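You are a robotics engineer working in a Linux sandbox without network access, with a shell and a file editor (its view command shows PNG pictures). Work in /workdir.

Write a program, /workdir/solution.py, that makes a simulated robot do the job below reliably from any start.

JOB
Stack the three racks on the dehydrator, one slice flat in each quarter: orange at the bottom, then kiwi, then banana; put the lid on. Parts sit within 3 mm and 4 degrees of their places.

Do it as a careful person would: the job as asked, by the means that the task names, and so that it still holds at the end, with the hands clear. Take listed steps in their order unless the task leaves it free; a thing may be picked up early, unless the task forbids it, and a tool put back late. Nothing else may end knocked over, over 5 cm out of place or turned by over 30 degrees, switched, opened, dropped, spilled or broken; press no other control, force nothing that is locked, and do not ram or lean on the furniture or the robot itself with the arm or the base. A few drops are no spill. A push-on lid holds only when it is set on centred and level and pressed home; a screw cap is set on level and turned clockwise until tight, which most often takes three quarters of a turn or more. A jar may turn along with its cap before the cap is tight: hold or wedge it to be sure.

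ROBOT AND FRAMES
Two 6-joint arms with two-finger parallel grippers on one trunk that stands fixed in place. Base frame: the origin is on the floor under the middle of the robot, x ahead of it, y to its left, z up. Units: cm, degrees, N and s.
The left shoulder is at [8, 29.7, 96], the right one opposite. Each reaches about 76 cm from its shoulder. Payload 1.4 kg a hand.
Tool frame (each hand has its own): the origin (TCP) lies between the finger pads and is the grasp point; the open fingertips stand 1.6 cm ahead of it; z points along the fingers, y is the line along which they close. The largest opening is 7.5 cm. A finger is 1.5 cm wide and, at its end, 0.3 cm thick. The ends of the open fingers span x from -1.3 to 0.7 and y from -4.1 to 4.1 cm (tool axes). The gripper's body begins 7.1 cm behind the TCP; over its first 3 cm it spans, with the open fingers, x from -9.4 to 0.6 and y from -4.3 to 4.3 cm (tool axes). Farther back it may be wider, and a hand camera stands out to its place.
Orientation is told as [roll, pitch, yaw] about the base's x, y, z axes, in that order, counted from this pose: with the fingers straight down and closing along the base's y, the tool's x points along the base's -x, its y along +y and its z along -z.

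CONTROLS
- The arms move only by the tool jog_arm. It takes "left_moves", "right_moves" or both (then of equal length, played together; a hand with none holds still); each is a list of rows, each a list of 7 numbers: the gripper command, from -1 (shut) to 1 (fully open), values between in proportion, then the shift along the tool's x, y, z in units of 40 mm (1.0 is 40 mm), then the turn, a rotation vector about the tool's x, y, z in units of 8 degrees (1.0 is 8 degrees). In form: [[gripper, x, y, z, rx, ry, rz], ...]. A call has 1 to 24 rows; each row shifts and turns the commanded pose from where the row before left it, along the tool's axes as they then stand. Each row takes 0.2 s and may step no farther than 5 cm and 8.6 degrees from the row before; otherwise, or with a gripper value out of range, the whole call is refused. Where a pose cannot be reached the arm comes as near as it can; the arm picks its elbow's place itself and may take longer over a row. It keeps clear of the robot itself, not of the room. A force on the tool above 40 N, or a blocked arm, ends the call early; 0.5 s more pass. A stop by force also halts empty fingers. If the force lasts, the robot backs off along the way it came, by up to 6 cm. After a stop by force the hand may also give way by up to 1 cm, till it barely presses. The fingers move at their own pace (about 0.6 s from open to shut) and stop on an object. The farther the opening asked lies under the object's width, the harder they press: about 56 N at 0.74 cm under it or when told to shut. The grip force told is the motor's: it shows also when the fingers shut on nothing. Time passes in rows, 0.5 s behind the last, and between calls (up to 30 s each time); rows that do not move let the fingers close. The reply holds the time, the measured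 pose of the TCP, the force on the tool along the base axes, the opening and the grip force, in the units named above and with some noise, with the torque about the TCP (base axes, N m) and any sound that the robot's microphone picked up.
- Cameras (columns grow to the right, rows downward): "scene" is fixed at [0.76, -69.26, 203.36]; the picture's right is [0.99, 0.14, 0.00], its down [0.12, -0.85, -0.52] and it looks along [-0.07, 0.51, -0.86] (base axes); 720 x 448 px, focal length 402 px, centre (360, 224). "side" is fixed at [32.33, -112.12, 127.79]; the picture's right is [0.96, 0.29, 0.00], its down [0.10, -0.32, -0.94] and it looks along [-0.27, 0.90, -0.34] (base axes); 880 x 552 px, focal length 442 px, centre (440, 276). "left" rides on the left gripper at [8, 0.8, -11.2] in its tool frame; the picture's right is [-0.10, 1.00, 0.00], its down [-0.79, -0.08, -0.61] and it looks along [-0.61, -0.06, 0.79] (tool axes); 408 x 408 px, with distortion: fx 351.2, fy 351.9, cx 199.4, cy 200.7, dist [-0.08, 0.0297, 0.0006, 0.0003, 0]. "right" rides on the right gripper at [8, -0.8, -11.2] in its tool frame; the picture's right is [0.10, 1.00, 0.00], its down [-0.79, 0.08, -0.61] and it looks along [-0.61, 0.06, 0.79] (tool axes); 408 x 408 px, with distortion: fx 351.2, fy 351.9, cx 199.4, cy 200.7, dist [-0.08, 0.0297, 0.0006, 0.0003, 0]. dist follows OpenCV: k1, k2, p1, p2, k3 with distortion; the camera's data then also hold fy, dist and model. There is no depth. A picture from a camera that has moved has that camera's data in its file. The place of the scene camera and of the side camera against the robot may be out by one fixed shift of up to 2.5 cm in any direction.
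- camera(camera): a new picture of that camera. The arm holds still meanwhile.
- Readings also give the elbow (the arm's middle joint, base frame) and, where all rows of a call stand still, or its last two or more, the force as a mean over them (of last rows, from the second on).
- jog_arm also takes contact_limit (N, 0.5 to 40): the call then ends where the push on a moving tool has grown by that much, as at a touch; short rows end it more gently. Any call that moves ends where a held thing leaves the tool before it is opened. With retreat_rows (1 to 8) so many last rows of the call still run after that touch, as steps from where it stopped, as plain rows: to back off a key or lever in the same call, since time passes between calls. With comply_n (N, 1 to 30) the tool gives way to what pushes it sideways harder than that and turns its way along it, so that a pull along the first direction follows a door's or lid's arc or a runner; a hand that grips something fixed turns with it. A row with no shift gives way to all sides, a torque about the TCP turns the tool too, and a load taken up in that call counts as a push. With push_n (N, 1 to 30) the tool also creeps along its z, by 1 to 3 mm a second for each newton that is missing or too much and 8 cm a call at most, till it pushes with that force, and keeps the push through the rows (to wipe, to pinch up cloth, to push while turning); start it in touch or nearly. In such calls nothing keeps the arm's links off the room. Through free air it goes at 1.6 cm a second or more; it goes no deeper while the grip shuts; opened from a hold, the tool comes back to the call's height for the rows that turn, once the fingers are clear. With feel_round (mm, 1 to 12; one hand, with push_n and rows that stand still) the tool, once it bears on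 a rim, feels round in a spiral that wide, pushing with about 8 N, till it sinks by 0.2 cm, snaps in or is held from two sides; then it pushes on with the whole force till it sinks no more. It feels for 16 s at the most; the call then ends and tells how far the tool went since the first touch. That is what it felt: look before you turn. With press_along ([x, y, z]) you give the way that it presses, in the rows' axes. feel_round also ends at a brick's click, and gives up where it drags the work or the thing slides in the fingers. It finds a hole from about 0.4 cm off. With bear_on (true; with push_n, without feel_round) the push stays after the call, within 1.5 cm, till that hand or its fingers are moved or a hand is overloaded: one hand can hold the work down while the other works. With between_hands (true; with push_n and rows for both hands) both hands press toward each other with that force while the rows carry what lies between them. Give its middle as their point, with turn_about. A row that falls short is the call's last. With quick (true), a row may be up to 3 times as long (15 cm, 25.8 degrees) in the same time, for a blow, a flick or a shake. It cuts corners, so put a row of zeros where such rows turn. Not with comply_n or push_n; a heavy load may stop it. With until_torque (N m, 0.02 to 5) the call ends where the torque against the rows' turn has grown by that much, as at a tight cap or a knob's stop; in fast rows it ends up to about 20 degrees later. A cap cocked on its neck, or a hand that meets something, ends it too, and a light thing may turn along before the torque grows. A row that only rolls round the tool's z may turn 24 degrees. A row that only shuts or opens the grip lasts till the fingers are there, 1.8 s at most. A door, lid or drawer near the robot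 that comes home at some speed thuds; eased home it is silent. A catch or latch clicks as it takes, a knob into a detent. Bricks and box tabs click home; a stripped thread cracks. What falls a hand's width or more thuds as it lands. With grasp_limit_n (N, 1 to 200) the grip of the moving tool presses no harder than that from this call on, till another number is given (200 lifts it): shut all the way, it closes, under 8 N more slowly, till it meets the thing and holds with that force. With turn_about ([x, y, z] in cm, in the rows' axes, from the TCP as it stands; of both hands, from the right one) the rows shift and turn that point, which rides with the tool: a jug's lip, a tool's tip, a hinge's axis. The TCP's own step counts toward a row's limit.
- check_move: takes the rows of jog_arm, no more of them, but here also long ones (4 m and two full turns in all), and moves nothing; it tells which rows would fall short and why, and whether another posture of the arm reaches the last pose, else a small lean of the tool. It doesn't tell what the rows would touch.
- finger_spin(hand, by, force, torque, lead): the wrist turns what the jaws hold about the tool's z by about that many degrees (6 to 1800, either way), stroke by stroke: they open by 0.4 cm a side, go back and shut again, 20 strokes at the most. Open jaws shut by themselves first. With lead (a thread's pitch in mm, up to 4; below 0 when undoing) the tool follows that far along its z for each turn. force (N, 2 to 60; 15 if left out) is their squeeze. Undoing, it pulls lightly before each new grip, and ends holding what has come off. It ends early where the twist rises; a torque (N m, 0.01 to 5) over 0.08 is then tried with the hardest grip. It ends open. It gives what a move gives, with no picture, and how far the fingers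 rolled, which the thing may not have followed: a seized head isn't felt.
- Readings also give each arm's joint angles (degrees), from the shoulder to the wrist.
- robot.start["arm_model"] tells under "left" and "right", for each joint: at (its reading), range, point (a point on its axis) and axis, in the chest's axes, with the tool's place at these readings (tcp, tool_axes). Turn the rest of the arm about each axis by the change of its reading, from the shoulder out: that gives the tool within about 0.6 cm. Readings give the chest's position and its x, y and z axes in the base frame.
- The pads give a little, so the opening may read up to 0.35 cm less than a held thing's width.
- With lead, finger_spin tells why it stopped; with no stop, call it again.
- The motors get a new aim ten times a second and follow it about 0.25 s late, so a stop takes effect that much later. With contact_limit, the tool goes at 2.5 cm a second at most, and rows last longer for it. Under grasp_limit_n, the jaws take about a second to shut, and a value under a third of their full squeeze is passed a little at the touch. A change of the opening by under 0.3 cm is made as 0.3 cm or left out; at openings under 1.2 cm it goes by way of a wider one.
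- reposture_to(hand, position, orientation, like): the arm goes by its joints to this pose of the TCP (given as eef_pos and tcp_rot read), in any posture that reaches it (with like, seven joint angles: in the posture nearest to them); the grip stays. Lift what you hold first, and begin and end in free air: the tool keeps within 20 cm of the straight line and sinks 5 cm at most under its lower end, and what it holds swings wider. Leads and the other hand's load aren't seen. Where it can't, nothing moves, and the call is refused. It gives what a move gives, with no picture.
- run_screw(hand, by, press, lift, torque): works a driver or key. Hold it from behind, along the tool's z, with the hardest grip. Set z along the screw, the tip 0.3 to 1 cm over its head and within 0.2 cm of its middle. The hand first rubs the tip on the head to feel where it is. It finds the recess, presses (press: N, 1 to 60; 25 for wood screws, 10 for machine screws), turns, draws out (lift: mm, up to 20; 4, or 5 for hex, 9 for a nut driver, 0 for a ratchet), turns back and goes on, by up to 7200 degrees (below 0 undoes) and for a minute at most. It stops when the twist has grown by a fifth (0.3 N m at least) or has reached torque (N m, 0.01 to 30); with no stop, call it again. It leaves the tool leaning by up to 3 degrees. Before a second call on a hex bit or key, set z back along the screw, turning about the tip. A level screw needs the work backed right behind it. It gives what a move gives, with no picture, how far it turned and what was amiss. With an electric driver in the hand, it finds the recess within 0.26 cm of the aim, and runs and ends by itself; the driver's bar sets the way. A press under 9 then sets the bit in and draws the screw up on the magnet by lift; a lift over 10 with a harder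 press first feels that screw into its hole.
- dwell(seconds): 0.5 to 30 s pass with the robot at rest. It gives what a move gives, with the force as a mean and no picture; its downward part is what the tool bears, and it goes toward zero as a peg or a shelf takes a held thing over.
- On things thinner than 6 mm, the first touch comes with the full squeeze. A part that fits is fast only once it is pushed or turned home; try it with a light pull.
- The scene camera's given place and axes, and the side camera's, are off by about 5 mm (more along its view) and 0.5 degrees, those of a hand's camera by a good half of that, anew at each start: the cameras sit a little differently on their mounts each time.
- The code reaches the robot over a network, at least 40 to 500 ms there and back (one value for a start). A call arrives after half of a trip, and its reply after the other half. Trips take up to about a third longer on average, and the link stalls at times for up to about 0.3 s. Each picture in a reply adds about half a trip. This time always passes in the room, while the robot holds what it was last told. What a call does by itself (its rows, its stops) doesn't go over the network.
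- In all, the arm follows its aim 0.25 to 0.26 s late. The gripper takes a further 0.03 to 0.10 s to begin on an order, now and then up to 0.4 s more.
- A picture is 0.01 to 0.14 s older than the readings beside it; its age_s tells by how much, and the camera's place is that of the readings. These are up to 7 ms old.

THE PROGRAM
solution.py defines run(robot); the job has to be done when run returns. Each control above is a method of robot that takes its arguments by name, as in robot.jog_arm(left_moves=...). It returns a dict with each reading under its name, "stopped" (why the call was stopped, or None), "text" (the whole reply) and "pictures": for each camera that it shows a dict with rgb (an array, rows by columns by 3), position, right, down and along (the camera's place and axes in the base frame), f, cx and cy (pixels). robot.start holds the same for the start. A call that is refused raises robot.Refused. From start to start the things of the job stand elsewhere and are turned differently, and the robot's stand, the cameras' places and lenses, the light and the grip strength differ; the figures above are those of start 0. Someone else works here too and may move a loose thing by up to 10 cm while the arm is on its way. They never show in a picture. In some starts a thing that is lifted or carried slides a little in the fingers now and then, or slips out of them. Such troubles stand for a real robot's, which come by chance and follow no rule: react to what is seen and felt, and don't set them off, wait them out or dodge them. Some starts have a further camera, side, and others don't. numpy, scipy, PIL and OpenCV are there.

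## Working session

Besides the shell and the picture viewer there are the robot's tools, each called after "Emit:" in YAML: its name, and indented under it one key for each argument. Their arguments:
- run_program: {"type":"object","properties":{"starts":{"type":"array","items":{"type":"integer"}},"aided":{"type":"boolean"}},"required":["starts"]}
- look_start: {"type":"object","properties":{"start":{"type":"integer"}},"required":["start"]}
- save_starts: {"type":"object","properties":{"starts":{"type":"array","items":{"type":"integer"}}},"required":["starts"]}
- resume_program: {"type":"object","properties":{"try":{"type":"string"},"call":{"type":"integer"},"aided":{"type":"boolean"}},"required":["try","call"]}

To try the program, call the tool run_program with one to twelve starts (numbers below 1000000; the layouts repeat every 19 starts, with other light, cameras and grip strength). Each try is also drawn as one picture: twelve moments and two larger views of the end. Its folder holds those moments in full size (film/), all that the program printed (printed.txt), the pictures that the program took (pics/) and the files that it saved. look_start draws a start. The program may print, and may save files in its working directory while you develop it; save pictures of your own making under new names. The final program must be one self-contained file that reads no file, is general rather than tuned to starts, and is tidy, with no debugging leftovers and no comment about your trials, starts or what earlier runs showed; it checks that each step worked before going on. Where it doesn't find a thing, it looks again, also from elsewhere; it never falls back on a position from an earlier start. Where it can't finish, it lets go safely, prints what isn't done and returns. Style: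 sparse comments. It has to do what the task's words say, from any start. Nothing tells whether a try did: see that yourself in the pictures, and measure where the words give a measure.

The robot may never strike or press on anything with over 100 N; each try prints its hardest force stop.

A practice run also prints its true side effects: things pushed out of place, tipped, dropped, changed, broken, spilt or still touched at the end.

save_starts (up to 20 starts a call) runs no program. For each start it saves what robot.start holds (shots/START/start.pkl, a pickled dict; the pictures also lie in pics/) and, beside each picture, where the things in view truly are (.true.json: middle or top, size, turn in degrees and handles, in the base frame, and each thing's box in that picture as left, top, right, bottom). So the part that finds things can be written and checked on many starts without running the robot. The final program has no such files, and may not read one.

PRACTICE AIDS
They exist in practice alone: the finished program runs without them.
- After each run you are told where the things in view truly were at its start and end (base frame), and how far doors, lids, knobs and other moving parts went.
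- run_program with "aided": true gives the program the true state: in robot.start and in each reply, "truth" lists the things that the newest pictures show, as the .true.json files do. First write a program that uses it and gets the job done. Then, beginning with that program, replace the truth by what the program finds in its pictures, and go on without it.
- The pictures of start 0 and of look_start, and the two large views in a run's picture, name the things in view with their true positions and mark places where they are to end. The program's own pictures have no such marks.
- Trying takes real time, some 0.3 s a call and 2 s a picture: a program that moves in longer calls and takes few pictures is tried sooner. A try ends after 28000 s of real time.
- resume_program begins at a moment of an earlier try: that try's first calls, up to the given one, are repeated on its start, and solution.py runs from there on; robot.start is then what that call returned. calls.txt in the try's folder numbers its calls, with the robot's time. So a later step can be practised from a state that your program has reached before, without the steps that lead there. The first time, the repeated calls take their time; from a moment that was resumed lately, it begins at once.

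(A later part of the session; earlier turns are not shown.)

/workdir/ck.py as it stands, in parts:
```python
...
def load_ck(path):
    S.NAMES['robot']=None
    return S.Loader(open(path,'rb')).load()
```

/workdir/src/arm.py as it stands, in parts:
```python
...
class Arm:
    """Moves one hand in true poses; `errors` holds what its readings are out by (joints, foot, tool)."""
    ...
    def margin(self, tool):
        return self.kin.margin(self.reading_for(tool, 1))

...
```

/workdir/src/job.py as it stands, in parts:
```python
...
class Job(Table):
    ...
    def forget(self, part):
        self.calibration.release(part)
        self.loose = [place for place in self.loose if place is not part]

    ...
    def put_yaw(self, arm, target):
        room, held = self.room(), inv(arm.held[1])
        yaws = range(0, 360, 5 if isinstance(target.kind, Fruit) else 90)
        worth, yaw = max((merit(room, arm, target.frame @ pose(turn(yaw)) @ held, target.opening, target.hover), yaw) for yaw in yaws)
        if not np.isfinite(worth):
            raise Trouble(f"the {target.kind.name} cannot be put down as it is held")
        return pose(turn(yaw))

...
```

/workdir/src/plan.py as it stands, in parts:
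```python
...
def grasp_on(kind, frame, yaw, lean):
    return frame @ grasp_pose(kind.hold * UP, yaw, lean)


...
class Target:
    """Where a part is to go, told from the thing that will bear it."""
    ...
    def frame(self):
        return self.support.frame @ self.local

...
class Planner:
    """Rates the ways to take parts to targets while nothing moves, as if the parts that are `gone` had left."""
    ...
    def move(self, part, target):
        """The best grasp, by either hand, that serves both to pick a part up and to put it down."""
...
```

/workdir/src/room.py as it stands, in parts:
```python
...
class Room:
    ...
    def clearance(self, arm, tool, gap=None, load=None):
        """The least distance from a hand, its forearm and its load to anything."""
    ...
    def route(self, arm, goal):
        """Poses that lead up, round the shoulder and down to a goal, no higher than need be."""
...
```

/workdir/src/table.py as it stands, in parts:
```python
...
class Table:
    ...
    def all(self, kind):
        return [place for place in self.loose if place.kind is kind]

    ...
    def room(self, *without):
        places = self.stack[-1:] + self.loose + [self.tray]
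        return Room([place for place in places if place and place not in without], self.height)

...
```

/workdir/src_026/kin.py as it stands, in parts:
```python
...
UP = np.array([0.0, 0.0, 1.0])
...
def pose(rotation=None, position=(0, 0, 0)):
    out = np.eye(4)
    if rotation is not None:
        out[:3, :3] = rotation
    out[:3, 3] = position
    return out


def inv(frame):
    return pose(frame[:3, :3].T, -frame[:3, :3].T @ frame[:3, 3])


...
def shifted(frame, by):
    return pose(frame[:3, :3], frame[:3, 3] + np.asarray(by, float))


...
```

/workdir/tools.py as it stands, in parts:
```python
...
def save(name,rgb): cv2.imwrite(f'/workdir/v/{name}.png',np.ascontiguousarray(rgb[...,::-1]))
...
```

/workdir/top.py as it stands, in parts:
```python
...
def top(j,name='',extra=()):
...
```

```bash
cd /workdir && cat src/parts.py src/models.py src/find.py
```

```text
# ---------------------------------------------------------------- the parts and how each is measured

HALF = 9.0


def block(half_x, half_y, top, x=0.0, y=0.0, radius=0.0, floor=False):
    """An upright solid with a rounded rectangle for its outline. The fingertips may come close to a floor."""
    return [x, y, half_x, half_y, radius, top, floor]


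def fence(half_x, half_y, thickness, top):
    t = thickness / 2
    return [solid for s in (-1, 1) for solid in (block(t, half_y, top, x=s * (half_x - t)),
                                                  block(half_x, t, top, y=s * (half_y - t)))]


def hue(rgb):
    logs = np.log(rgb + 0.01)
    return logs[..., :2] - logs[..., 1:]


def tone(rgb):
    rgb = np.maximum(rgb, 0)
    return np.concatenate([hue(rgb), 0.5 * np.log(rgb[..., 1:2] + 0.01)], axis=-1)


def in_sight(points, eye, walls=None, post=None):
    """Which floor points neither a square wall (half, height) nor a central post (radius, height) hides."""
    flat = points[:, :2]
    run = (eye[:2] - flat) / max(eye[2], 0.1)
    seen = np.ones(len(points), bool)
    if walls:
        seen &= np.abs(flat + run * walls[1]).max(axis=1) < walls[0]
    if post:
        for height in np.linspace(0, post[1], 9):
            seen &= np.linalg.norm(flat + run * height, axis=1) > post[0]
    return seen


class Base:
    """Its origin is the middle of the dark plate."""

    name, origin, top, period, pattern = "dehydrator", 7.33, 1.17, 90, 8.8
    solids = [block(HALF, HALF, 0, floor=True), *fence(HALF, HALF, 0.4, top)]

    @staticmethod
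    def shade(x, y):
        return np.where(np.maximum(abs(x), abs(y)) < 7.5, 0.3, 1.0)

    @staticmethod
    def marks(eye, rings, outline=False):
        rows = [marks(circle(1.4 + 0.762 * k, 0, 12 + 3 * k), circle(1, 0, 12 + 3 * k), LINE, 0.37) for k in range(rings)]
        rows = np.vstack(rows + outline * [square_marks(7.5, 0, 1)])
        return rows[in_sight(rows, eye, walls=(8.55, 1.17))]

    @staticmethod
    def lock(view, local):
        """Moves a pose on to the middle of the rings, and to the distance that their size tells."""
        grid, grain = view.grain(local, np.arange(-80, 81) * 0.1, 4)
        best = -math.inf, local
        for scale in np.geomspace(0.62, 1.6, 25):
            out = np.linalg.norm(grid[28:-28, 28:-28], axis=-1) / scale
            score = correlate(grain, -np.cos(2 * math.pi * (out - 1.4) / 0.762) * (abs(out - 2.16) < 1.14)) / scale ** 2
            if score.max() > best[0]:
                best = score.max(), pose(local[:3, :3], apply(local, grid.reshape(-1, 3)[score.argmax()]) / scale)
        return best[1]

    @classmethod
    def measure(cls, view, guess):
        fit = Fit(view, cls.lock(view, inv(view.frame) @ guess), 3, 6)
        for count in (2, 3, 4, 6, 8):
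            fit.refine(cls.marks(fit.eye, count), 5, limit=0.3)
        edge = np.array([square_marks(half, 0, 1, span=7)[:, :3] for half in (7.3, 7.7)])
        yaws = np.arange(-15, 15.1, 0.5)
        yaw = yaws[view.darkness(np.array([apply(fit.local @ pose(turn(yaw)), edge) for yaw in yaws])).argmax()]
        fit = Fit(view, fit.local @ pose(turn(yaw)), 3, 6)
        for reach in (4, 2, 1.5):
            fit.refine(cls.marks(fit.eye, 8, outline=True), reach, limit=0.3)
        return fit if fit.share > 0.7 and fit.count > 80 else None

    @staticmethod
    def cast(fit):
        """The colour of white in this picture, judged by the slate-grey plate."""
        plate = np.vstack([circle(radius, 0, 30) for radius in np.arange(0.5, 7, 0.15)])
        colour = fit.view.colours(apply(fit.frame, plate)).mean(axis=0) / [0.975, 1, 1.067]
        return (colour / colour[1]).astype(np.float32)


class Rack:
    """Its origin is the middle of the top of the floor."""

    name, origin, top, period, pattern = "rack", 0.4, 3.6, 90, 6.8
    post, pitch = (1.3, 2.65), 0.7
    width, spare, ease, bite, squeeze, hold = 2.6, 2.9, 0.6, 1.3, 30, 0.6
    quarters = square_grid([-4.38, 4.38])
    lattice = square_grid(np.arange(-10.5, 11) * pitch)
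    solids = [block(HALF, HALF, 0, floor=True), *fence(HALF, HALF, 0.4, top), *fence(HALF, HALF, 0.9, 0.6),
              block(HALF, 0.13, 0.4), block(0.13, HALF, 0.4), block(0, 0, post[1], radius=post[0])]

    @staticmethod
    def shade(x, y):
        return np.where((np.hypot(x, y) < 1.5) | (np.minimum(abs(x), abs(y)) < 0.25), 0.6, 1.0)

    @classmethod
    def holes(cls, eye):
        points = cls.lattice
        seen = in_sight(points, eye, walls=(7.8, 0.7), post=(1.6, 3.0))
        run = (eye[:2] - points[:, :2]) / max(eye[2], 0.1)
        for height in (0, 0.25, 0.5):
            seen &= np.abs(points[:, :2] + run * height).min(axis=1) > 0.33
        return points[seen]

    @staticmethod
    def marks(holes):
        return np.vstack([marks(holes, across, LINE, 0.33) for across in np.eye(3)[:2]])

    @classmethod
    def lock(cls, view, local):
        """Moves a pose on to the lattice of holes where that shows best; its origin then lies in that patch."""
        grid, grain = view.grain(local, np.arange(-56, 57) * cls.pitch / 4, 2)
        best = -1, local
        for yaw in range(-9, 10, 3):
            angles = np.moveaxis(grid @ turn(yaw), -1, 0)[:2] * 2 * math.pi / cls.pitch
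            waves = np.array([smooth(grain * np.cos(a), 7) + 1j * smooth(grain * np.sin(a), 7) for a in angles])
            strength = abs(waves).min(axis=0)
            i, j = np.unravel_index(strength.argmax(), strength.shape)
            if strength[i, j] > best[0]:
                crossing = np.angle(waves[:, i, j]) + 2 * math.pi * np.round(angles[:, i, j] / (2 * math.pi))
                best = strength[i, j], local @ pose(turn(yaw)) @ pose(None, [*crossing * cls.pitch / (2 * math.pi), 0])
        return best

    @classmethod
    def centred(cls, view, local, expected):
        """Shifts a pose by whole holes to where the ribs, the hub and the frame show best."""
        shifts = square_grid(np.arange(-11, 12) * cls.pitch)

        def contrast(dark, beside, *bounds):
            return view.darkness(apply(local, shifts[:, None, None] + np.stack([dark, *beside])), *bounds)

        ribs = fourfold(marks([[k * cls.pitch, 0, 0.2] for k in range(3, 12)], [0.0, 1.0, 0.0]))
        score = contrast(ribs[:, :3], [ribs[:, :3] * [1, 1, 0] + side * cls.pitch * ribs[:, 3:6] for side in (-1, 1)])
        ring = circle(1, 0, 36)
        ring[:, 2] = np.where(ring @ inv(local)[:3, 3] < cls.post[0], cls.post[1], 0)
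        score += contrast(ring, [ring * [radius, radius, 1] for radius in (1.45, 1.6, 1.75, 1.9)])
        edge = square_marks(8.1, 0.6, 1, span=7, count=41)
        score += contrast(edge[:, :3] - edge[:, 3:6] / 4, [edge[:, :3] + edge[:, 3:6] / 4]) / 4
        # Shadows can pass for ribs, but not for the crisp edges of the frame and the hub.
        score = 0.4 * score + contrast(ring * [1.22, 1.22, 1], [ring * [1.38, 1.38, 1]], 0, 0.2)
        score += contrast(edge[::2, :3] - 0.08 * edge[::2, 3:6], [edge[::2, :3] + 0.08 * edge[::2, 3:6]], -0.2, 0.2)
        score += 1.5 * (np.linalg.norm((shifts - apply(inv(local), expected))[:, :2], axis=1) < 0.3)
        return score.max(), local @ pose(None, shifts[score.argmax()])

    @classmethod
    def measure(cls, view, guess):
        strength, local = cls.lock(view, inv(view.frame) @ guess)
        if strength < 0.008:
            return None
        fit = Fit(view, local, 1, 4)
        for radius in (1.8, 2.6, 3.6, 5, 7):
            fit.refine(cls.marks(cls.lattice[np.linalg.norm(cls.lattice, axis=1) < radius]), 5, limit=0.3)
        likeness, local = cls.centred(view, fit.local, apply(inv(view.frame), guess[:3, 3]))
        fit = Fit(view, local, 1, 4)
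        for reach in (4, 3, 2):
            fit.refine(cls.marks(cls.holes(fit.eye)), reach, limit=0.3)
        fit.lead = strength, likeness
        return fit if likeness > 7.5 and fit.share > 0.6 and fit.count > 60 else None


class Lid:
    """Its origin is the middle of the top of the plate."""

    name, origin, top, period, pattern = "lid", 1.45, 0.0, 30, 7.5
    post, inner, outer = (1.46, 2.4), 3.18, 6.65
    width, spare, ease, bite, squeeze, hold = 2.92, 2.6, 0.6, 1.5, 30, 0.8
    solids = [block(HALF, HALF, 0, floor=True), block(0, 0, post[1], radius=post[0])]

    @classmethod
    def shade(cls, x, y):
        out = np.hypot(x, y)
        aside = out * np.radians(abs(wrap(np.degrees(np.arctan2(y, x)), 30)))
        return np.select([out < 1.5, (out > cls.inner) & (out < cls.outer) & (aside < 0.16)], [0.7, 0.5], 1.0)

    @classmethod
    def marks(cls, eye):
        rows = []
        for out in circle(1, 0, 12):
            rows.append(marks(np.outer(np.linspace(cls.inner + 0.4, cls.outer - 0.4, 6), out), np.cross(UP, out), LINE, 0.3))
            rows += [marks(out * cls.inner, -out, EDGE), marks(out * cls.outer, out, EDGE)]
        rows = np.vstack(rows)
        return rows[in_sight(rows, eye, post=(1.9, 2.6))]

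    @classmethod
    def measure(cls, view, guess):
        fit = Fit(view, inv(view.frame) @ guess, 1.5, 4)
        for reach in (14, 8, 5, 3, 2):
            fit.refine(cls.marks(fit.eye), reach, limit=0.9, faint=0.08)
        if fit.share < 0.7 or fit.count < 30:
            return None

        def outline(degrees):
            bands = np.array([square_marks(half, 0, 1, span=8, count=33)[:, :3] for half in (8.5, 10.2)])
            spots = view.pixels(apply(fit.local @ pose(turn(degrees)), bands))
            inside, outside = tone(view.sample(view.rgb, spots) / 255)
            steps = (outside - inside)[view.sample(view.free, spots).all(axis=0)]
            return np.linalg.norm(steps.sum(axis=0)) / (len(steps) + 10)

        fit.lead = [outline(d) for d in (0, 30, -30)]
        return fit.turned(max((0, 30, -30), key=outline))


class Tray:
    """Its origin lies on the table under its middle."""

    name, origin, floor, top = "tray", 0.0, 0.5, 1.3
    half = np.array([15.6, 11.1])
    solids = [block(*half, floor, floor=True), *fence(*half, 0.8, top)]

    @staticmethod
    def colour(rgb):
        red, green = np.moveaxis(hue(rgb), -1, 0)
        return (red < -0.09) & (green < -0.05)

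    @classmethod
    def marks(cls, eye):
        """The outline: the foot of the walls that face the eye and the top of the others."""
        rows = square_marks(1, 0, -1, span=0.8, count=25)
        rows[:, :2] *= cls.half
        rows[:, 2] = np.where(np.sum((eye - rows[:, :3]) * rows[:, 3:6], axis=1) < 0, 0.3, cls.top)
        return rows

    @classmethod
    def measure(cls, view, guess):
        blueness = 100 - 60 * hue(smooth(view.rgb, 0.7) / 255 + 0.03).sum(axis=2)
        fit = Fit(view.tinted(blueness), inv(view.frame) @ guess, [0.3, 0.3, 0.01], [0.02, 0.02, 0.3])
        for reach in (18, 9, 4):
            fit.refine(cls.marks(fit.eye), reach, limit=1.2, uneven=0.08)
        return fit if fit.share > 0.5 and fit.count >= 8 else None


class Fruit:
    """A kind of slice. Its origin is the middle of the upper face."""

    spare = 1.1

    def __init__(self, name, radius, thickness, ease, hue, leeway, flesh=None):
        self.name, self.radius, self.origin, self.flesh = name, radius, thickness, flesh
        self.width, self.ease, self.hold = 2 * radius, ease, 0.5 - thickness
        self.hue, self.leeway = np.array(hue), np.array(leeway)
        self.solids = [block(0, 0, 0, radius=radius)]

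    def marks(self, eye, gap):
        """The edge of the flesh inside the peel, or else the outline of the whole slice."""
        out = circle(1, 0, 48)
        rim = out * [1, gap / self.width, 1]
        if self.flesh:
            return marks(self.flesh[0] * rim, -out)
        return marks(self.radius * rim - np.outer(out @ eye > self.radius, (self.origin - 0.1) * UP), -out, BORDER)

    def measure(self, view, guess, gap=None):
        """With a gap, the slice is held: squashed along its y, and free to swing about it."""
        if self.flesh:
            view = view.tinted(np.maximum(view.rgb @ np.float32(self.flesh[1]), 0))
        else:
            view = view.tinted(100 + tone(smooth(view.rgb, 0.7) / 255 + 0.06) * np.float32([100, 100, 30]))

        def fitted(rise, sway):
            fit = Fit(view, inv(view.frame) @ guess, [1, 1, rise], [*sway, 0.5])
            for reach, limit in ((14, 0.7), (8, 0.4), (5, 0.25), (4, 0.2)):
                fit.refine(self.marks(fit.eye, gap or self.width), reach, limit=limit, faint=0.03, uneven=0.03 * self.radius)
            return fit

        fit = fitted(0.4, (0.5, 4 if gap else 0.5))
        if 0.3 < fit.share < 0.75 and np.linalg.norm(fit.eye) < 30:
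            tipped = fitted(1.0, (15, 15))
            fit = tipped if tipped.share > max(fit.share + 0.15, 0.8) and tipped.count >= 30 else fit
        return fit if fit.share > 0.65 and fit.count >= 16 else None


ORANGE = Fruit("orange", 2.75, 1.1, 0.07, (0.27, 0.55), (0.18, 0.25), flesh=(2.585, (0, 1, 0)))
KIWI = Fruit("kiwi", 2.3, 1.1, -0.03, (-0.22, 0.85), (0.15, 0.42), flesh=(2.18, (-0.6, 1.6, -0.8)))
BANANA = Fruit("banana", 1.65, 1.3, 0.05, (0.03, 0.18), (0.12, 0.2))
FRUITS = (ORANGE, KIWI, BANANA)


# ---------------------------------------------------------------- the hand as its camera sees it

FINGER_BACK = np.array([[0.65, 0, 1.6], [-0.42, 0, 1.6], [-3.8, 0, -3.26]])
FINGER_FRONT = np.array([[0.65, 0.3, 1.6], [0.65, 0.74, -0.95], [0.65, 2.1, -4.1]])


def finger(points, gap, side):
    return (np.asarray(points, float) + [0, gap / 2, 0]) * [1, side, 1]


def finger_marks(gap):
    rows = []
    for side in (-1, 1):
        for outline, outward in ((FINGER_BACK, -side), (FINGER_FRONT, side)):
            corners = finger(outline, gap, side)
            for a, b in zip(corners, corners[1:]):
                rows.append(marks(np.linspace(a, b, 10)[1:-1], [0.0, outward, 0.0], EDGE, along=b - a))
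        rows.append(marks(finger([[0.65, y, 1.6] for y in (0.1, 0.15, 0.2)], gap, side), UP, EDGE, along=[0, 1, 0]))
    return np.vstack(rows)


def hide_hand(view, mount, gap, margin=3):
    to_camera = inv(mount)
    for side in (-1, 1):
        tip = [*FINGER_BACK, *FINGER_FRONT[:2]]
        root = [FINGER_BACK[2], [-6, 0, -6.3], *FINGER_FRONT[1:], [0.65, 3.1, -6.3]]
        for part in (tip, root):
            view.hide(apply(to_camera, finger(part, gap, side)), margin)
    view.hide(apply(to_camera, [[0.65, y, z] for y in (-8, 0, 8) for z in (-6.0, -9.0)]), margin)


def find_mount(pictures, mount, gap):
    """The camera's true place on the hand, from the outline of the fingers."""
    brightest = np.max([picture["rgb"] for picture in pictures], axis=0)
    view = View({**pictures[0], "rgb": brightest}, mount)
    view.rgb = np.minimum(view.rgb, 1.1 * np.percentile(view.gray[:140], 50))
    fit = Fit(view, inv(mount), 0.6, 0.3)
    for reach in (32, 20, 10, 5, 2.5):
        fit.refine(finger_marks(gap), reach)
    return inv(fit.local), fit.share


# ---------------------------------------------------------------- searching a picture

CELL = 0.25


def detail(gray, known):
    """Log brightness without the finest grain and the slow shading."""
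    logs = np.log(gray + 0.03) * known
    fine, broad = (smooth(logs, cm / CELL) / (smooth(known, cm / CELL) + 1e-3) for cm in (0.28, 1.5))
    return ((fine - broad) * known).astype(np.float32)


class Overhead:
    """A picture redrawn from above, on the level square round a point."""

    def __init__(self, view, centre, half):
        count = 2 * round(half / CELL)
        self.corner = np.asarray(centre, float) - np.array([1, 1, 0]) * (count - 1) * CELL / 2
        steps = (np.arange(2 * count) - 0.5) * CELL / 2
        points = self.corner + level_grid(steps)
        pixels = view.pixels(apply(inv(view.frame), points))
        rays = view.frame[:3, 3] - points
        shown = view.sample(view.free, pixels) * (rays[..., 2] > 0.2 * np.linalg.norm(rays, axis=-1))

        def halve(image):
            return cv2.resize(image.astype(np.float32), (count, count), interpolation=cv2.INTER_AREA)

        self.rgb = halve(view.sample(view.rgb, pixels)) / 255
        self.known = (halve(shown) > 0.9).astype(np.float32)

    def peaks(self, score, least, apart):
        tops = (score > least) & (score == ndimage.maximum_filter(score, 2 * round(apart / CELL) + 1))
        cells = sorted(map(tuple, np.argwhere(tops)), key=lambda cell: -score[cell])
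        return [(cell, self.corner + np.array([*cell, 0]) * CELL) for cell in cells]


@functools.lru_cache(maxsize=None)
def templates(kind):
    steps = np.arange(-48, 49) * CELL
    grid = level_grid((steps[:, None] + np.array([-1, 0, 1]) * CELL / 3).ravel())
    yaws, shapes, areas = np.arange(0, kind.period, kind.period / 18 if kind.period > 30 else 2.5), [], []
    for yaw in yaws:
        x, y, _ = np.moveaxis(grid @ turn(yaw), -1, 0)
        gray, area = (cv2.resize(image.astype(np.float32), (97, 97), interpolation=cv2.INTER_AREA)
                      for image in (kind.shade(x, y), np.maximum(abs(x), abs(y)) < kind.pattern))
        shapes.append(detail(gray, area))
        areas.append(area)
    return yaws, shapes, np.mean(areas, axis=0), np.mean(np.square(shapes), axis=0)


def spot(kind, view, centre, half, least=0.3):
    """Rough poses of the parts of one kind within `half` of a point at their height, the likeliest first."""
    above = Overhead(view, centre, half + HALF)
    yaws, shapes, area, power = templates(kind)
    image = detail(above.rgb.mean(axis=2), above.known)
    matches = np.array([correlate(image, shape) for shape in shapes])
    shown = correlate(above.known, power) / power.sum()
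    energy = correlate(image ** 2 + 4e-4 * above.known, area)
    score = matches.max(axis=0) / np.sqrt(np.maximum(energy * power.sum(), 1e-3)) * (shown > 0.4)
    return [(score[cell], pose(turn(yaws[matches[:, cell[0], cell[1]].argmax()]), point))
            for cell, point in above.peaks(score, least, 6) if np.abs(point - centre).max() <= half]


def spot_slices(fruit, view, centre, half):
    """Rough middles of discs of a fruit's size and colour that stand out all round, the likeliest first."""
    above = Overhead(view, centre, half + 4)
    steps = np.arange(-16, 17) * CELL
    out, bearing = np.hypot(steps[:, None], steps), np.degrees(np.arctan2(steps, steps[:, None]))

    def mean(mask):
        share = correlate(above.known, mask / mask.sum())
        return correlate(above.rgb * above.known[..., None], mask / mask.sum()) / (share[..., None] + 1e-4), share

    inside, shown = mean(out < 0.9 * fruit.radius)
    face, steps_out = tone(inside), []
    for sector in range(0, 360, 45):
        wedge = abs(wrap(bearing - sector)) < 22.5
        (near, _), (far, share) = (mean(wedge & (abs(out - fruit.radius - by) < 0.3)) for by in (-0.5, 0.4))
        step = np.linalg.norm(tone(far) - face, axis=-1) - np.linalg.norm(tone(near) - face, axis=-1)
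        steps_out.append(np.where(share > 0.5, 0.5 * np.tanh(2 * step), 0.02))
    off = np.linalg.norm((face[..., :2] - fruit.hue) / fruit.leeway, axis=-1)
    score = np.sort(steps_out, axis=0)[1:6].mean(axis=0) * np.clip(1.5 - off, 0, 1) * (shown > 0.7)
    return [(score[cell], pose(None, point)) for cell, point in above.peaks(score, 0.08, fruit.radius)
            if np.abs(point - centre).max() <= half]


def spot_tray(views, centre, half):
    """The rough pose in which the tray covers most of the blue round a point on the table, or None."""
    blue = known = 0
    for view in views:
        above = Overhead(view, centre + 0.9 * UP, half)
        blue, known = blue + Tray.colour(above.rgb) * above.known, known + above.known
    votes = (blue - 0.3 * known) / np.maximum(known, 1) * CELL ** 2
    grid, yaws = level_grid(np.arange(-78, 79) * CELL), np.arange(0, 180, 2)
    areas = np.array([correlate(votes, (abs(grid @ turn(yaw))[..., :2] < Tray.half).all(axis=2)) for yaw in yaws])
    for cell, point in above.peaks(areas.max(axis=0), 60, 6):
        return pose(turn(yaws[areas[:, cell[0], cell[1]].argmax()]), point - 0.9 * UP)
    return None
```

```bash
cd /workdir && cat src/see.py; cat rep.py sh.py g3.py ck.py top.py dry.py dryall.sh
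```

```text
# ---------------------------------------------------------------- pictures

EDGE, LINE, BORDER = 0, 1, 2


def smooth(image, spread):
    return cv2.GaussianBlur(image.astype(np.float32), (0, 0), spread, borderType=cv2.BORDER_CONSTANT)


def correlate(image, kernel):
    return cv2.filter2D(image, -1, kernel.astype(np.float32), borderType=cv2.BORDER_CONSTANT)


def level_grid(steps):
    return np.stack(np.broadcast_arrays(steps[:, None], steps, 0.0), axis=-1)


class View:
    """A picture with its lens, the camera's pose in the room and the pixels that show the room."""

    def __init__(self, picture, frame, cast=1):
        self.rgb = np.asarray(picture["rgb"], np.float32) / cast
        self.gray = self.rgb.mean(axis=2)
        self.focal = np.array([picture["f"], picture.get("fy", picture["f"])], float)
        self.centre = np.array([picture["cx"], picture["cy"]], float)
        self.dist = np.array(picture.get("dist", np.zeros(5)), float)
        self.frame = frame
        self.free = np.zeros(self.gray.shape, np.uint8)
        self.free[2:-2, 2:-2] = 1

    def pixels(self, points):
        """Pixels of points given in the camera's axes."""
        flat = np.clip(points[..., :2] / np.maximum(points[..., 2:], 0.1), -3, 3)
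        x, y = flat[..., 0], flat[..., 1]
        k1, k2, p1, p2, k3 = self.dist
        r2 = x * x + y * y
        gain = 1 + r2 * (k1 + r2 * (k2 + r2 * k3))
        bent = np.stack([x * gain + 2 * p1 * x * y + p2 * (r2 + 2 * x * x),
                         y * gain + p1 * (r2 + 2 * y * y) + 2 * p2 * x * y], axis=-1)
        return bent * self.focal + self.centre

    def sample(self, image, pixels):
        grid = pixels.reshape(len(pixels), -1, 2).astype(np.float32)
        mode = cv2.INTER_NEAREST if image.dtype == np.uint8 else cv2.INTER_LINEAR
        out = cv2.remap(image, grid[..., 0], grid[..., 1], mode)
        return out.reshape(pixels.shape[:-1] + image.shape[2:])

    def tinted(self, channels):
        """The same view of a picture that was worked out from this one."""
        view = copy.copy(self)
        view.rgb = (np.atleast_3d(channels) * np.ones(3)).astype(np.float32)
        return view

    def shows(self, points):
        return bool(self.sample(self.free, self.pixels(apply(inv(self.frame), points))[None]).all())

    def colours(self, points):
        """The colours of those points of the room that are in view."""
        spots = self.pixels(apply(inv(self.frame), points))[None]
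        return self.sample(self.rgb, spots)[self.sample(self.free, spots) > 0]

    def darkness(self, points, least=-0.3, most=0.3):
        """For each trial, how much darker its first set of points is than the sets beside it."""
        spots = self.pixels(points)
        shown, gray = self.sample(self.free, spots).all(axis=1), self.sample(self.gray, spots)
        return (np.clip((gray[:, 1:].mean(axis=1) - gray[:, 0]) / (gray.mean(axis=1) + 10), least, most) * shown).sum(axis=1)

    def grain(self, local, steps, spread):
        """A grid on a part's face, and the fine changes of brightness over it."""
        grid = level_grid(steps)
        spots = self.pixels(apply(local, grid))
        logs, shown = np.log(self.sample(self.gray, spots) + 10), self.sample(self.free, spots)
        return grid, np.clip(logs - smooth(logs * shown, spread) / (smooth(shown, spread) + 1e-3), -0.3, 0.3) * shown

    def hide(self, points, margin=3):
        """Masks the convex hull of points given in the camera's axes."""
        hull = cv2.convexHull(np.round(self.pixels(points)).astype(np.int32))
        self.free = self.free.copy()
        cv2.fillConvexPoly(self.free, hull, 0)
        cv2.polylines(self.free, [hull], True, 0, 2 * margin + 1)

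    def hide_slice(self, fruit, frame):
        rims = [circle(fruit.radius + 0.15, z) for z in (0, -fruit.origin)]
        self.hide(apply(inv(self.frame) @ frame, np.vstack(rims)))


def marks(points, across, kind=EDGE, width=0.0, along=None):
    """Rows of point, direction across (to the brighter side), direction along, kind and width."""
    points = np.atleast_2d(points)
    across = np.broadcast_to(across, points.shape)
    along = np.cross(UP, across) if along is None else np.broadcast_to(along, points.shape)
    return np.column_stack([points, across, along, np.full(len(points), kind), np.full(len(points), width)])


def fourfold(rows):
    spins = [turn(90 * k).T for k in range(4)]
    return np.vstack([np.column_stack([rows[:, :3] @ s, rows[:, 3:6] @ s, rows[:, 6:9] @ s, rows[:, 9:]])
                      for s in spins])


def square_marks(half, z, outward, kind=EDGE, span=None, count=14):
    span = half - 0.5 if span is None else span
    points = [[half, y, z] for y in np.linspace(-span, span, count)]
    return fourfold(marks(points, [outward, 0.0, 0.0], kind))


def square_grid(steps, z=0.0):
    return np.array([[x, y, z] for x in steps for y in steps])


def circle(radius, z, count=24):
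    angles = np.arange(count) * 2 * math.pi / count
    return np.column_stack([radius * np.cos(angles), radius * np.sin(angles), np.full(count, z)])


def trace(view, local, rows, reach, limit=None):
    """Searches across each mark. Gives the normals, the pixels found, their contrast and what was in view."""
    points = rows[:, :3]
    here = view.pixels(apply(local, points))
    along = view.pixels(apply(local, points + 0.1 * rows[:, 6:9])) - here
    along /= np.linalg.norm(along, axis=1, keepdims=True) + 1e-9
    normal = along[:, ::-1] * [1, -1]
    scale = 10 * np.sum(normal * (view.pixels(apply(local, points + 0.1 * rows[:, 3:6])) - here), axis=1)
    normal *= np.where(scale < 0, -1, 1)[:, None]
    scale = np.abs(scale)
    kind = rows[:, 9]
    gap = np.where(kind == LINE, np.maximum(rows[:, 10] * scale, 1.8), 1.25)
    steps = np.arange(-reach - 0.5, reach + 0.6, 0.5)
    offsets = steps[None, :, None] + gap[:, None, None] * np.array([-0.8, -0.35, 0, 0.35, 0.8])
    spots = here[:, None, None] + offsets[..., None] * normal[:, None, None]
    shown = view.sample(view.free, spots).all(axis=2)
    taps = sum(view.sample(view.rgb, spots + t * along[:, None, None]) for t in (-0.8, 0, 0.8)) / 3
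    before, middle, after = taps[:, :, 0], taps[:, :, 1:-1].mean(axis=2), taps[:, :, -1]
    step = (after - before).mean(axis=2)
    dip = (after + before - 2 * middle).mean(axis=2) / 2
    change = np.sqrt(((after - before) ** 2).mean(axis=2))
    level = (after + before).mean(axis=(1, 2)) / 2 + 15
    answer = np.choose(kind.astype(int)[:, None], [step, dip, change]) / level[:, None]
    peaks = np.zeros_like(shown)
    peaks[:, 1:-1] = (answer[:, 1:-1] >= answer[:, :-2]) & (answer[:, 1:-1] > answer[:, 2:])
    if limit is not None:
        peaks &= np.abs(steps) <= np.maximum(limit * scale, 1)[:, None]
    merit = np.where(peaks & shown, answer * np.exp(-0.4 * (steps / reach) ** 2), 0)
    best = np.clip(merit.argmax(axis=1), 1, len(steps) - 2)
    left, top, right = (answer[np.arange(len(rows)), best + k] for k in (-1, 0, 1))
    offset = steps[best] + 0.25 * np.clip((right - left) / np.maximum(2 * top - left - right, 1e-6), -1, 1)
    contrast = np.where(merit.max(axis=1) > 0, top, 0)
    visible = shown[:, len(steps) // 2] & ((kind != LINE) | (rows[:, 10] * scale > 0.9))
    return normal, here + offset[:, None] * normal, contrast * visible, visible


def nudge(frame, twist):
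    return frame @ pose(rot(twist[3:]), twist[:3])


def twist_between(a, b):
    step = inv(a) @ b
    return np.concatenate([step[:3, 3], rotvec(step[:3, :3])])


class Fit:
    """The pose of a thing in a camera's axes, refined on the marks of its model."""

    def __init__(self, view, local, slack_cm=2.0, slack_deg=4.0):
        self.view, self.local, self.guess = view, local, local
        self.prior = np.diag(np.concatenate([np.full(3, slack_cm), np.radians(slack_deg) * np.ones(3)]) ** -2.0)
        self.info = np.zeros((6, 6))
        self.share, self.count = 0.0, 0

    @property
    def eye(self):
        return inv(self.local)[:3, 3]

    @property
    def frame(self):
        return self.view.frame @ self.local

    def turned(self, degrees):
        """The same fit, told for the part turned about its upright."""
        spin = np.kron(np.eye(2), turn(degrees))
        self.local, self.info = self.local @ pose(turn(degrees)), spin.T @ self.info @ spin
        return self

    def turned_toward(self, yaw, period):
        spin = yaw - heading(self.frame[:3, 0])
        return self.turned(spin - wrap(spin, period))

    def refine(self, rows, reach, limit=None, faint=0.06, uneven=0.0):
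        """Searches `reach` pixels and `limit` cm round each mark; the part may differ from its model by `uneven` cm."""
        if not len(rows):
            self.share, self.count = 0.0, 0
            return self
        normal, found, contrast, visible = trace(self.view, self.local, rows, reach, limit)
        keep = contrast > faint
        points, normal, found = rows[keep, :3], normal[keep], found[keep]
        trust = np.minimum(contrast[keep] / (2.5 * faint), 1.0)

        def misfit(local):
            return np.sum(normal * (self.view.pixels(apply(local, points)) - found), axis=1)

        uneven *= self.view.focal[0] / np.linalg.norm(self.eye)
        for spread in np.geomspace(max(reach / 2, 0.6, uneven), max(reach / 6, 0.5, uneven), 5):
            error = misfit(self.local)
            slope = np.column_stack([(misfit(nudge(self.local, d)) - error) / 1e-4 for d in np.eye(6) * 1e-4])
            weight = trust / (1 + (error / spread) ** 2) ** 2
            weight *= min(1.0, 60 / max(weight.sum(), 1)) / spread ** 2
            self.info = slope.T @ (slope * weight[:, None])
            pull = slope.T @ (weight * error) + self.prior @ twist_between(self.guess, self.local)
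            self.local = nudge(self.local, -np.linalg.solve(self.info + self.prior, pull))
        self.count = int(np.sum(np.abs(misfit(self.local)) < math.hypot(0.9, uneven)))
        self.share = self.count / max(int(visible.sum()), 1)
        return self
import sys,re,glob,itertools
run=int(sys.argv[1])
for d in sorted(glob.glob('runs/%03d_start*'%run),key=lambda d:int(d.split('start')[1])):
    if len(sys.argv)>2 and d.split('start')[1] not in sys.argv[2:]: continue
    L=open(d+'/notes.txt').read().split('\n'); out=[]
    for l in L:
        w=l.split()
        if len(w)<4: continue
        if w[3]=='MOVE': out.append(w[4][0]+w[5][0].upper()+w[8]+('' if w[-1]=='True' else 's'))
        elif w[3]=='PULL': out.append('PULL'+w[4][0])
        elif w[3]=='TROUBLE': out.append('{%s %s %s}'%(w[0][1:],w[2][:-1],' '.join(x for x in w[4:] if x not in('the','slice','its','can','be','to'))))
        elif w[3] in('DONE','GAVE','Traceback'): out.append('<%s>'%l)
        elif w[3] in('forget','unseen','moved','askew'): out.append('(%s %s %s)'%(w[3],w[4][0],w[2][:-1]))
    out=[k+('x%d'%n if n>1 else '') for k,n in((k,len(list(g))) for k,g in itertools.groupby(out))]
    print(d[5:],' '.join(out)[:1100])
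from off import *
import sys
run=(int(sys.argv[1]),int(sys.argv[2])); R=Run(run); ims=[]
for pic in map(int,sys.argv[3:]):
    im=cv2.resize(R.pic(pic)['rgb'],None,fx=1.25,fy=1.25,interpolation=cv2.INTER_CUBIC); info=[]
    for kind in KINDS.values():
        for m in R.of(pic,kind.name):
            v=R.view(m); F=m['fit'][0] if m['fit'] else m['guess']; L=inv(v.frame)@F; eye=inv(L)[:3,3]; col=(0,255,0) if m['fit'] else (255,0,0)
            pts=np.vstack([circle(1.3,2.65),square_marks(8.1,.6,1)[:,:3]]) if kind is Rack else kind.marks(eye) if kind is Lid else kind.marks(eye,kind.width)
            draw(v,L,pts,col,im,z=1.25); info.append(kind.name[0]+(':%.2f/%d'%m['fit'][1:3] if m['fit'] else ':-'))
    print(pic,*info); cv2.putText(im,str(pic),(5,20),0,.6,(255,0,0),2); ims.append(im[:380])
save('g',grid(ims,3))
import sys,pickle,numpy as np
L=pickle.load(open('runs/%s/log.pkl'%sys.argv[1],'rb'))
for i in range(int(sys.argv[2]),int(sys.argv[3])):
    n,k,r=L[i]
    if n!='jog_arm': print(i,n); continue
    h='left' if 'left_moves' in k else 'right'
    print(i,h[0],len(k[h+'_moves']),round((k[h+'_moves'][0][0]+1)*3.75,2),{a:b for a,b in k.items() if 'moves' not in a},'t',r['time'],r[h+'_eef_pos'],'gap',r[h+'_finger_gap'],r[h+'_grasp_force'],r[h+'_ft_force'],str(r['stopped'])[:110])
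import os,sys,pickle
sys.path.insert(0,'/workdir')
import solution as S
from solution import *
S.note=lambda *a: None
def load_ck(path):
    S.NAMES['robot']=None
    return S.Loader(open(path,'rb')).load()
from ck import *
from tools import save,grid
def top(j,name='',extra=()):
    im=np.full((420,800,3),255,np.uint8); P=lambda p:(int(400-p[1]*5),int(420-(p[0]-5)*5))
    for a in j.arms:
        for r in (49,57,61,65,70): cv2.circle(im,P(a.kin.foot),r*5,(200,200,200),1)
    for p in j.stack[-1:]+j.loose+[j.tray]:
        if isinstance(p.kind,Fruit): cv2.circle(im,P(p.centre),int(p.kind.radius*5),{'o':(255,140,0),'k':(0,170,0),'b':(200,200,0)}[p.kind.name[0]],-1)
        else:
            h=Tray.half if p.kind is Tray else (9,9); cv2.polylines(im,[np.array([P(q) for q in apply(p.frame,np.array([[1,1,0],[1,-1,0],[-1,-1,0],[-1,1,0]])*[*h,0])])],True,(0,0,200),1); cv2.putText(im,p.kind.name[0],P(p.centre),0,.5,(0,0,0))
    for e in extra: cv2.circle(im,P(e),2,(255,0,0),-1)
    cv2.putText(im,str(name),(5,20),0,.6,(255,0,0),2); return im
"""replays a logged survey, then plans the whole job with parts teleported"""
from ck import *
from tools import log
import time
class Fake:
    def __init__(s,run): s.L=log(run); s.start=s.L[0][2]; s.cams=[i for i,l in enumerate(s.L) if l[0]=='camera']; s.k=0
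    def jog_arm(s,**k): return s.L[s.cams[s.k]-1][2] if s.L[s.cams[s.k]-1][0]!='camera' else s.L[s.cams[s.k]-2][2]
    def camera(s,camera): s.k+=1; return s.L[s.cams[s.k-1]][2]
run=(int(sys.argv[1]),int(sys.argv[2])); t0=time.time()
S.note=lambda *a: a[0]=='tray' and print(*a)
f='cache/s%d.pkl'%run[1]
if not os.path.exists(f):
    j=Job(Fake(run)); j.survey(); j.shots={}
    for a in j.arms: a.robot=None
    S.Saver(open(f,'wb')).dump(j)
j=load_ck(f); j.shots={a:[] for a in j.arms}; print(run,[len(j.all(k)) for k in (Rack,Lid,*FRUITS)],np.unique([round(p.height-p.kind.origin,1) for p in j.slices()]),'%.0fs'%(time.time()-t0))
Arm.tool=property(lambda a:a.at); Arm.gap=property(lambda a:a.opening)
for a in j.arms: a.at=j.station(a,50 if a is j.left else -50,27,25,0)
out=[]
def travel(s,arm,path): arm.at=path[-1]
def carry(s,m):
    arm,part,t=m.arm,m.part,m.target; k=part.kind; out.append('%s%s%d%s(%.1f)'%(k.name[0],arm.hand[0].upper(),m.lean,''if t.exact else 's' if t.support is s.tray else 'T%.0f,%.0f'%tuple(t.centre[:2]),m.merit))
    g=grasp_on(k,part.frame,m.yaw,m.lean); arm.opening=k.width+k.spare; s.go(arm,backed(g,6))
    assert s.room(part).clearance(arm,g,arm.opening)>.1
    if not isinstance(k,Fruit): s.bays.append(Place(k,part.frame))
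    arm.held=part,inv(g)@part.frame@pose(turn(m.yaw*isinstance(k,Fruit))); s.forget(part); arm.at=shifted(g,1.5*UP); arm.opening=k.width
    spin=s.put_yaw(arm,t); h=shifted(t.frame@spin@inv(arm.held[1]),t.hover*UP); b=heading(t.centre-arm.kin.foot)
    s.go(arm,shifted(h,(2.5*turn(b)@[-.6,math.copysign(.8,wrap(heading(part.centre-arm.kin.foot)-b)),0]+UP)*isinstance(k,Fruit)))
    part.height,part.sighting=t.place().height,None; part.put(t.frame); part.in_rack=t.local[:3,3] if t.exact and isinstance(k,Fruit) else None; arm.held=None; arm.at=shifted(h,.5*UP)
    if t.exact and s.top.kind is Base:
        arm.haul=lambda sh:(out.append('BASE%s'%sh[:2]),setattr(arm,'at',shifted(arm.at,sh)),part.put(shifted(part.frame,sh))); s.draw_base(arm)
    s.loose.append(part)
def draw(s,p): out.append('PULL'+p.part.kind.name[0]); p.part.frame=shifted(p.part.frame,(p.end-p.start)[:3,3]*[.85,.85,0]); p.part.sighting=None
Job.search=lambda *a:None
S.told_near=S.true_offset=lambda *a:0
Job.travel=travel; Job.carry=carry; Job.draw_closer=draw; Job.check_top=Job.measure_load=lambda *a:None; Job.glimpse=Job.revisit=lambda *a:True; Arm.look=lambda a:None
try:
    for kind,fruit in LAYERS:
        for _ in range(14):
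            if j.add(kind,fruit): break
except Trouble as t: out.append('TROUBLE %s'%t)
print(*out,'%.0fs'%(time.time()-t0))
from top import top,save
save('top%d'%run[1],top(j,run))
export OMP_NUM_THREADS=1; for a in "$@"; do echo 0 $a; done | timeout 570 xargs -P2 -L1 sh -c 'echo $(python3 dry.py $0 $1 2>&1 | sed -n "1p;\$p" | cut -c1-400)'
```

```bash
cd /workdir && grep -n -E "TROUBLE|PULL|MOVE|drawn|GAVE" runs/027_start17/notes.txt | cut -c1-170
```

```text
19:[55 130 p24] MOVE rack left 7.39 lean 16 [54.43 42.61 74.28] to [54.13 21.35 82.08] True
30:[75 162 p28] MOVE orange left 5.83 lean 32 [56.57 -3.21 75.59] to [57.03 15.89 83.29] True
40:[94 197 p32] MOVE orange left 5.23 lean 36 [55.61 -9.45 75.64] to [59.55 24.28 83.34] True
50:[116 234 p36] MOVE orange right 4.28 lean 40 [58.18  4.51 75.7 ] to [56.16 -2.13 75.7 ] False
59:[136 281 p39] MOVE orange left 5.31 lean 32 [55.99 -2.23 75.7 ] to [51.15 26.79 83.4 ] True
69:[161 330 p43] MOVE orange right 4.58 lean 36 [ 54.08 -16.9   75.68] to [56.93  3.35 75.7 ] False
78:[180 370 p46] MOVE orange left 5.59 lean 28 [56.42  3.37 75.68] to [48.65 18.4  83.38] True
89:[203 417 p51] MOVE orange left 5.77 lean 28 [56.96 16.06 83.44] to [57.05 15.86 83.41] True
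100:[224 450 p56] PULL rack [64.92 72.54 74.5 ] [-14.81 -10.7    0.  ] 50.00
102:[234 477 p58] drawn [-12.91  -9.68  -0.01]
105:[236 482 p59] MOVE rack left 6.75 lean 28 [52.02 62.84 74.51] to [54.14 21.3  85.61] True
116:[261 524 p63] MOVE kiwi left 7.03 lean 24 [49.94 -1.93 75.7 ] to [48.71 18.32 86.7 ] True
126:[285 563 p67] MOVE kiwi left 6.80 lean 28 [48.77 -9.07 75.7 ] to [57.13 15.77 86.7 ] True
137:[308 603 p71] MOVE kiwi left 6.25 lean 24 [51.22  5.5  75.68] to [51.3  26.7  86.68] True
147:[329 638 p75] MOVE kiwi left 6.00 lean 32 [ 47.63 -16.26  75.69] to [59.69 24.18 86.69] True
158:[354 681 p80] MOVE kiwi left 6.28 lean 28 [57.05 15.91 86.73] to [57.19 15.71 86.7 ] True
169:[378 718 p85] MOVE kiwi left 6.23 lean 24 [48.83 18.54 86.72] to [48.83 18.23 86.69] True
180:[402 753 p90] MOVE kiwi left 5.95 lean 32 [57.3  15.41 86.73] to [57.23 15.65 86.7 ] True
191:[425 789 p95] MOVE kiwi left 5.55 lean 4 [49.08 17.74 86.68] to [48.89 18.16 86.65] True
202:[447 824 p100] PULL rack [78.63 40.23 74.53] [-18.76   0.65   0.  ] 50.00
204:[457 849 p102] drawn [-17.38   0.7   -0.  ]
207:[459 854 p103] MOVE rack left 6.47 lean 20 [61.24 40.94 74.53] to [54.37 20.98 88.93] True
210:[469 871 p104] TROUBLE the left arm has no free way
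217:[484 893 p107] MOVE rack left 6.45 lean 20 [61.28 41.09 74.58] to [54.38 20.97 88.93] True
220:[494 910 p108] TROUBLE the left arm has no free way
227:[507 929 p111] MOVE rack left 6.41 lean 20 [61.44 41.09 74.6 ] to [54.38 20.97 88.94] True
230:[514 943 p112] TROUBLE the left arm has no free way
237:[531 966 p115] MOVE rack left 6.42 lean 20 [61.44 40.89 74.59] to [54.38 20.96 88.94] True
240:[541 984 p116] TROUBLE the left arm has no free way
247:[553 1001 p119] MOVE rack left 6.41 lean 20 [61.5  41.01 74.65] to [54.38 20.96 88.94] True
250:[561 1017 p120] TROUBLE the left arm has no free way
257:[574 1035 p123] MOVE rack left 6.86 lean 24 [61.5  40.95 74.66] to [54.38 20.98 88.94] True
268:[599 1074 p127] MOVE banana left 7.83 lean 16 [45.42  6.39 75.95] to [51.48 26.56 90.25] True
278:[617 1107 p131] MOVE banana left 7.08 lean 28 [42.35 -9.94 75.95] to [57.33 15.57 90.25] True
288:[642 1149 p135] MOVE banana left 6.63 lean 16 [41.95 -1.95 75.94] to [48.95 18.12 90.24] True
298:[664 1195 p140] TROUBLE no banana slice can be brought to its quarter
300:[666 1197 p141] TROUBLE no banana slice can be brought to its quarter
302:[668 1200 p142] TROUBLE no banana slice can be brought to its quarter
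304:[670 1202 p143] TROUBLE no banana slice can be brought to its quarter
306:[672 1204 p144] TROUBLE no banana slice can be brought to its quarter
308:[674 1206 p145] TROUBLE no banana slice can be brought to its quarter
310:[676 1208 p146] TROUBLE no banana slice can be brought to its quarter
312:[678 1210 p147] TROUBLE no banana slice can be brought to its quarter
314:[680 1213 p148] TROUBLE no banana slice can be brought to its quarter
315:[680 1213 p148] GAVE UP no banana slice can be brought to its quarter
```

```bash
cd /workdir && python3 sh.py 27 17 103 104 140 2>&1 | tail -4 && sed -n 200,216p runs/027_start17/notes.txt | cut -c1-200; ls runs/027_start17/*.pkl | tr '\n' ' ' | sed 's#runs/027_start17/##g'
```

```text
103 r:1.00/264 k:1.00/48 k:1.00/48 k:1.00/48 k:1.00/33
104 r:1.00/671
140 b:1.00/48
[445 820 p99] ck
[447 824 p100] FINAL [0.58 0.37] [-0.4   0.62] [0.54 0.43] [-0.52 -0.19]
[447 824 p100] PULL rack [78.63 40.23 74.53] [-18.76   0.65   0.  ] 50.00
[454 845 p101] pulled [-18.63   0.45  -0.12] [1.6, 0.2, -0.2]
[457 849 p102] drawn [-17.38   0.7   -0.  ]
[457 849 p102] ck
[459 854 p103] FINAL [0.57 0.41] [-0.37  0.64] [0.57 0.43] [-0.42 -0.14]
[459 854 p103] MOVE rack left 6.47 lean 20 [61.24 40.94 74.53] to [54.37 20.98 88.93] True
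[461 858 p104] seen rack [ 1.1  0.2 -0.1  0.  -0.1  0.2] err[ 8. -7.  1.] t0
[466 867 p104] at grasp [ 0.1 -0.4 -1.3  0.   0.1  0. ] lag [-1.2 -0.5 -0.9  0.2 -0.2  0.4] F [-0.2, -0.1, -0.8]
[469 871 p104] TROUBLE the left arm has no free way
[472 876 p105] load 1.00 550 [-0.1  0.3 -0.2  0.  -0.   0.3] err[ 9. -9.  3.] t1 26.80
[477 883 p105] lower [-0.9  0.5 -2.9 -0.2  0.1 -0.2] 0.31 F [-2.1, -1.3, -0.1]
[478 885 p105] lower [-0.7  0.3 -0.3 -0.1 -0.2 -0.2] 0.05 F [-0.2, 0.2, 0.9]
[479 885 p106] load 1.00 551 [ 0.  0. -0.  0.  0. -0.] err[ 8. -8.  2.] t0 26.50
[482 889 p106] ck
[484 893 p107] FINAL [0.59 0.43] [-0.37  0.65] [0.56 0.39] [-0.39 -0.12]
ck116.pkl ck136.pkl ck161.pkl ck180.pkl ck201.pkl ck222.pkl ck234.pkl ck259.pkl ck261.pkl ck285.pkl ck308.pkl ck329.pkl ck352.pkl ck376.pkl ck400.pkl ck423.pkl ck445.pkl ck457.pkl ck482.pkl ck505.pkl ck52.pkl ck529.pkl ck551.pkl ck572.pkl ck597.pkl ck599.pkl ck617.pkl ck642.pkl ck661.pkl ck664.pkl ck666.pkl ck668.pkl ck670.pkl ck672.pkl ck674.pkl ck676.pkl ck678.pkl ck73.pkl ck75.pkl ck94.pkl log.pkl meas.pkl 
```

View /workdir/v/g.png

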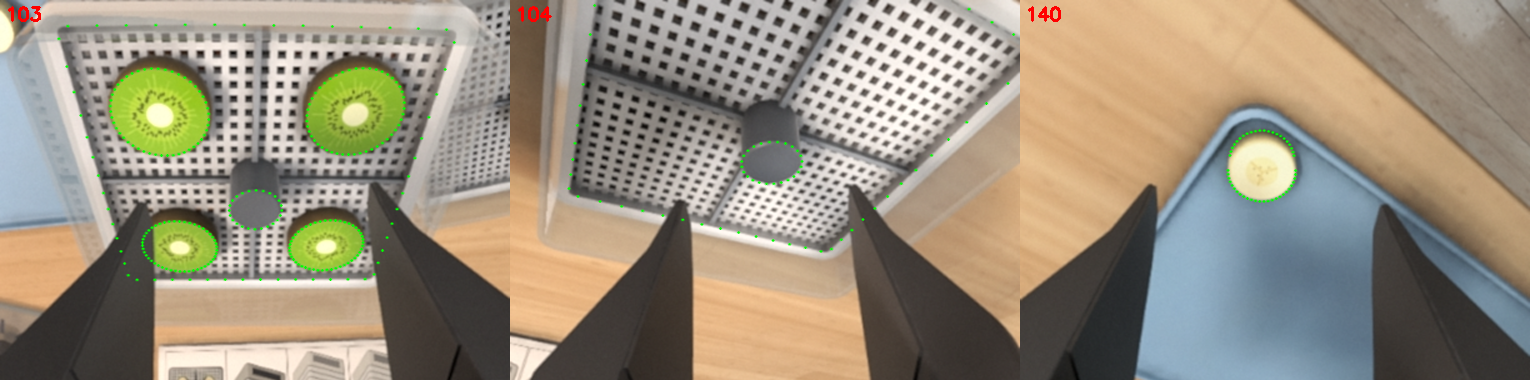

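```bash
cd /workdir && cat > t5.py <<'E'
from ck import *
from top import *
j=load_ck('runs/027_start17/ck457.pkl'); arm=j.left; part=j.all(Rack)[0]
seat=Target(Rack,j.top,pose(None,3.3*UP)); m=Planner(j).move(part,seat); print(m.merit,m.yaw,m.lean)
g=grasp_on(Rack,part.frame,m.yaw,m.lean); arm.held=part,inv(g)@part.frame; j.forget(part)
Arm.tool=property(lambda a:a.at); Arm.gap=property(lambda a:2.6); arm.at=shifted(g,1.5*UP)
h=shifted(seat.frame@j.put_yaw(arm,seat)@inv(arm.held[1]),seat.hover*UP); room=j.room()
print('ends',room.clearance(arm,arm.at),room.clearance(arm,h),arm.margin(arm.at),arm.margin(h))
for z in range(0,22,2): t=shifted(arm.at,z*UP); print(z,round(room.clearance(arm,t),2),round(arm.margin(t),2))
try: print(len(room.route(arm,h)))
except Trouble as t: print(t)
j.loose.append(part); save('g',top(j))
E
python3 t5.py 2>&1 | tail -20
```

```text
6.457102832014857 300 20
ends 0.869930567105119 1.7000000000000028 1.6833935324627092 3.928347644730195
0 0.87 1.68
2 0.87 1.4
4 0.87 1.05
6 0.87 0.63
8 0.87 0.11
10 0.87 -0.47
12 0.87 -1.12
14 0.96 -1.84
16 2.55 -2.63
18 4.49 -3.47
20 6.46 -4.38
the left arm has no free way
```

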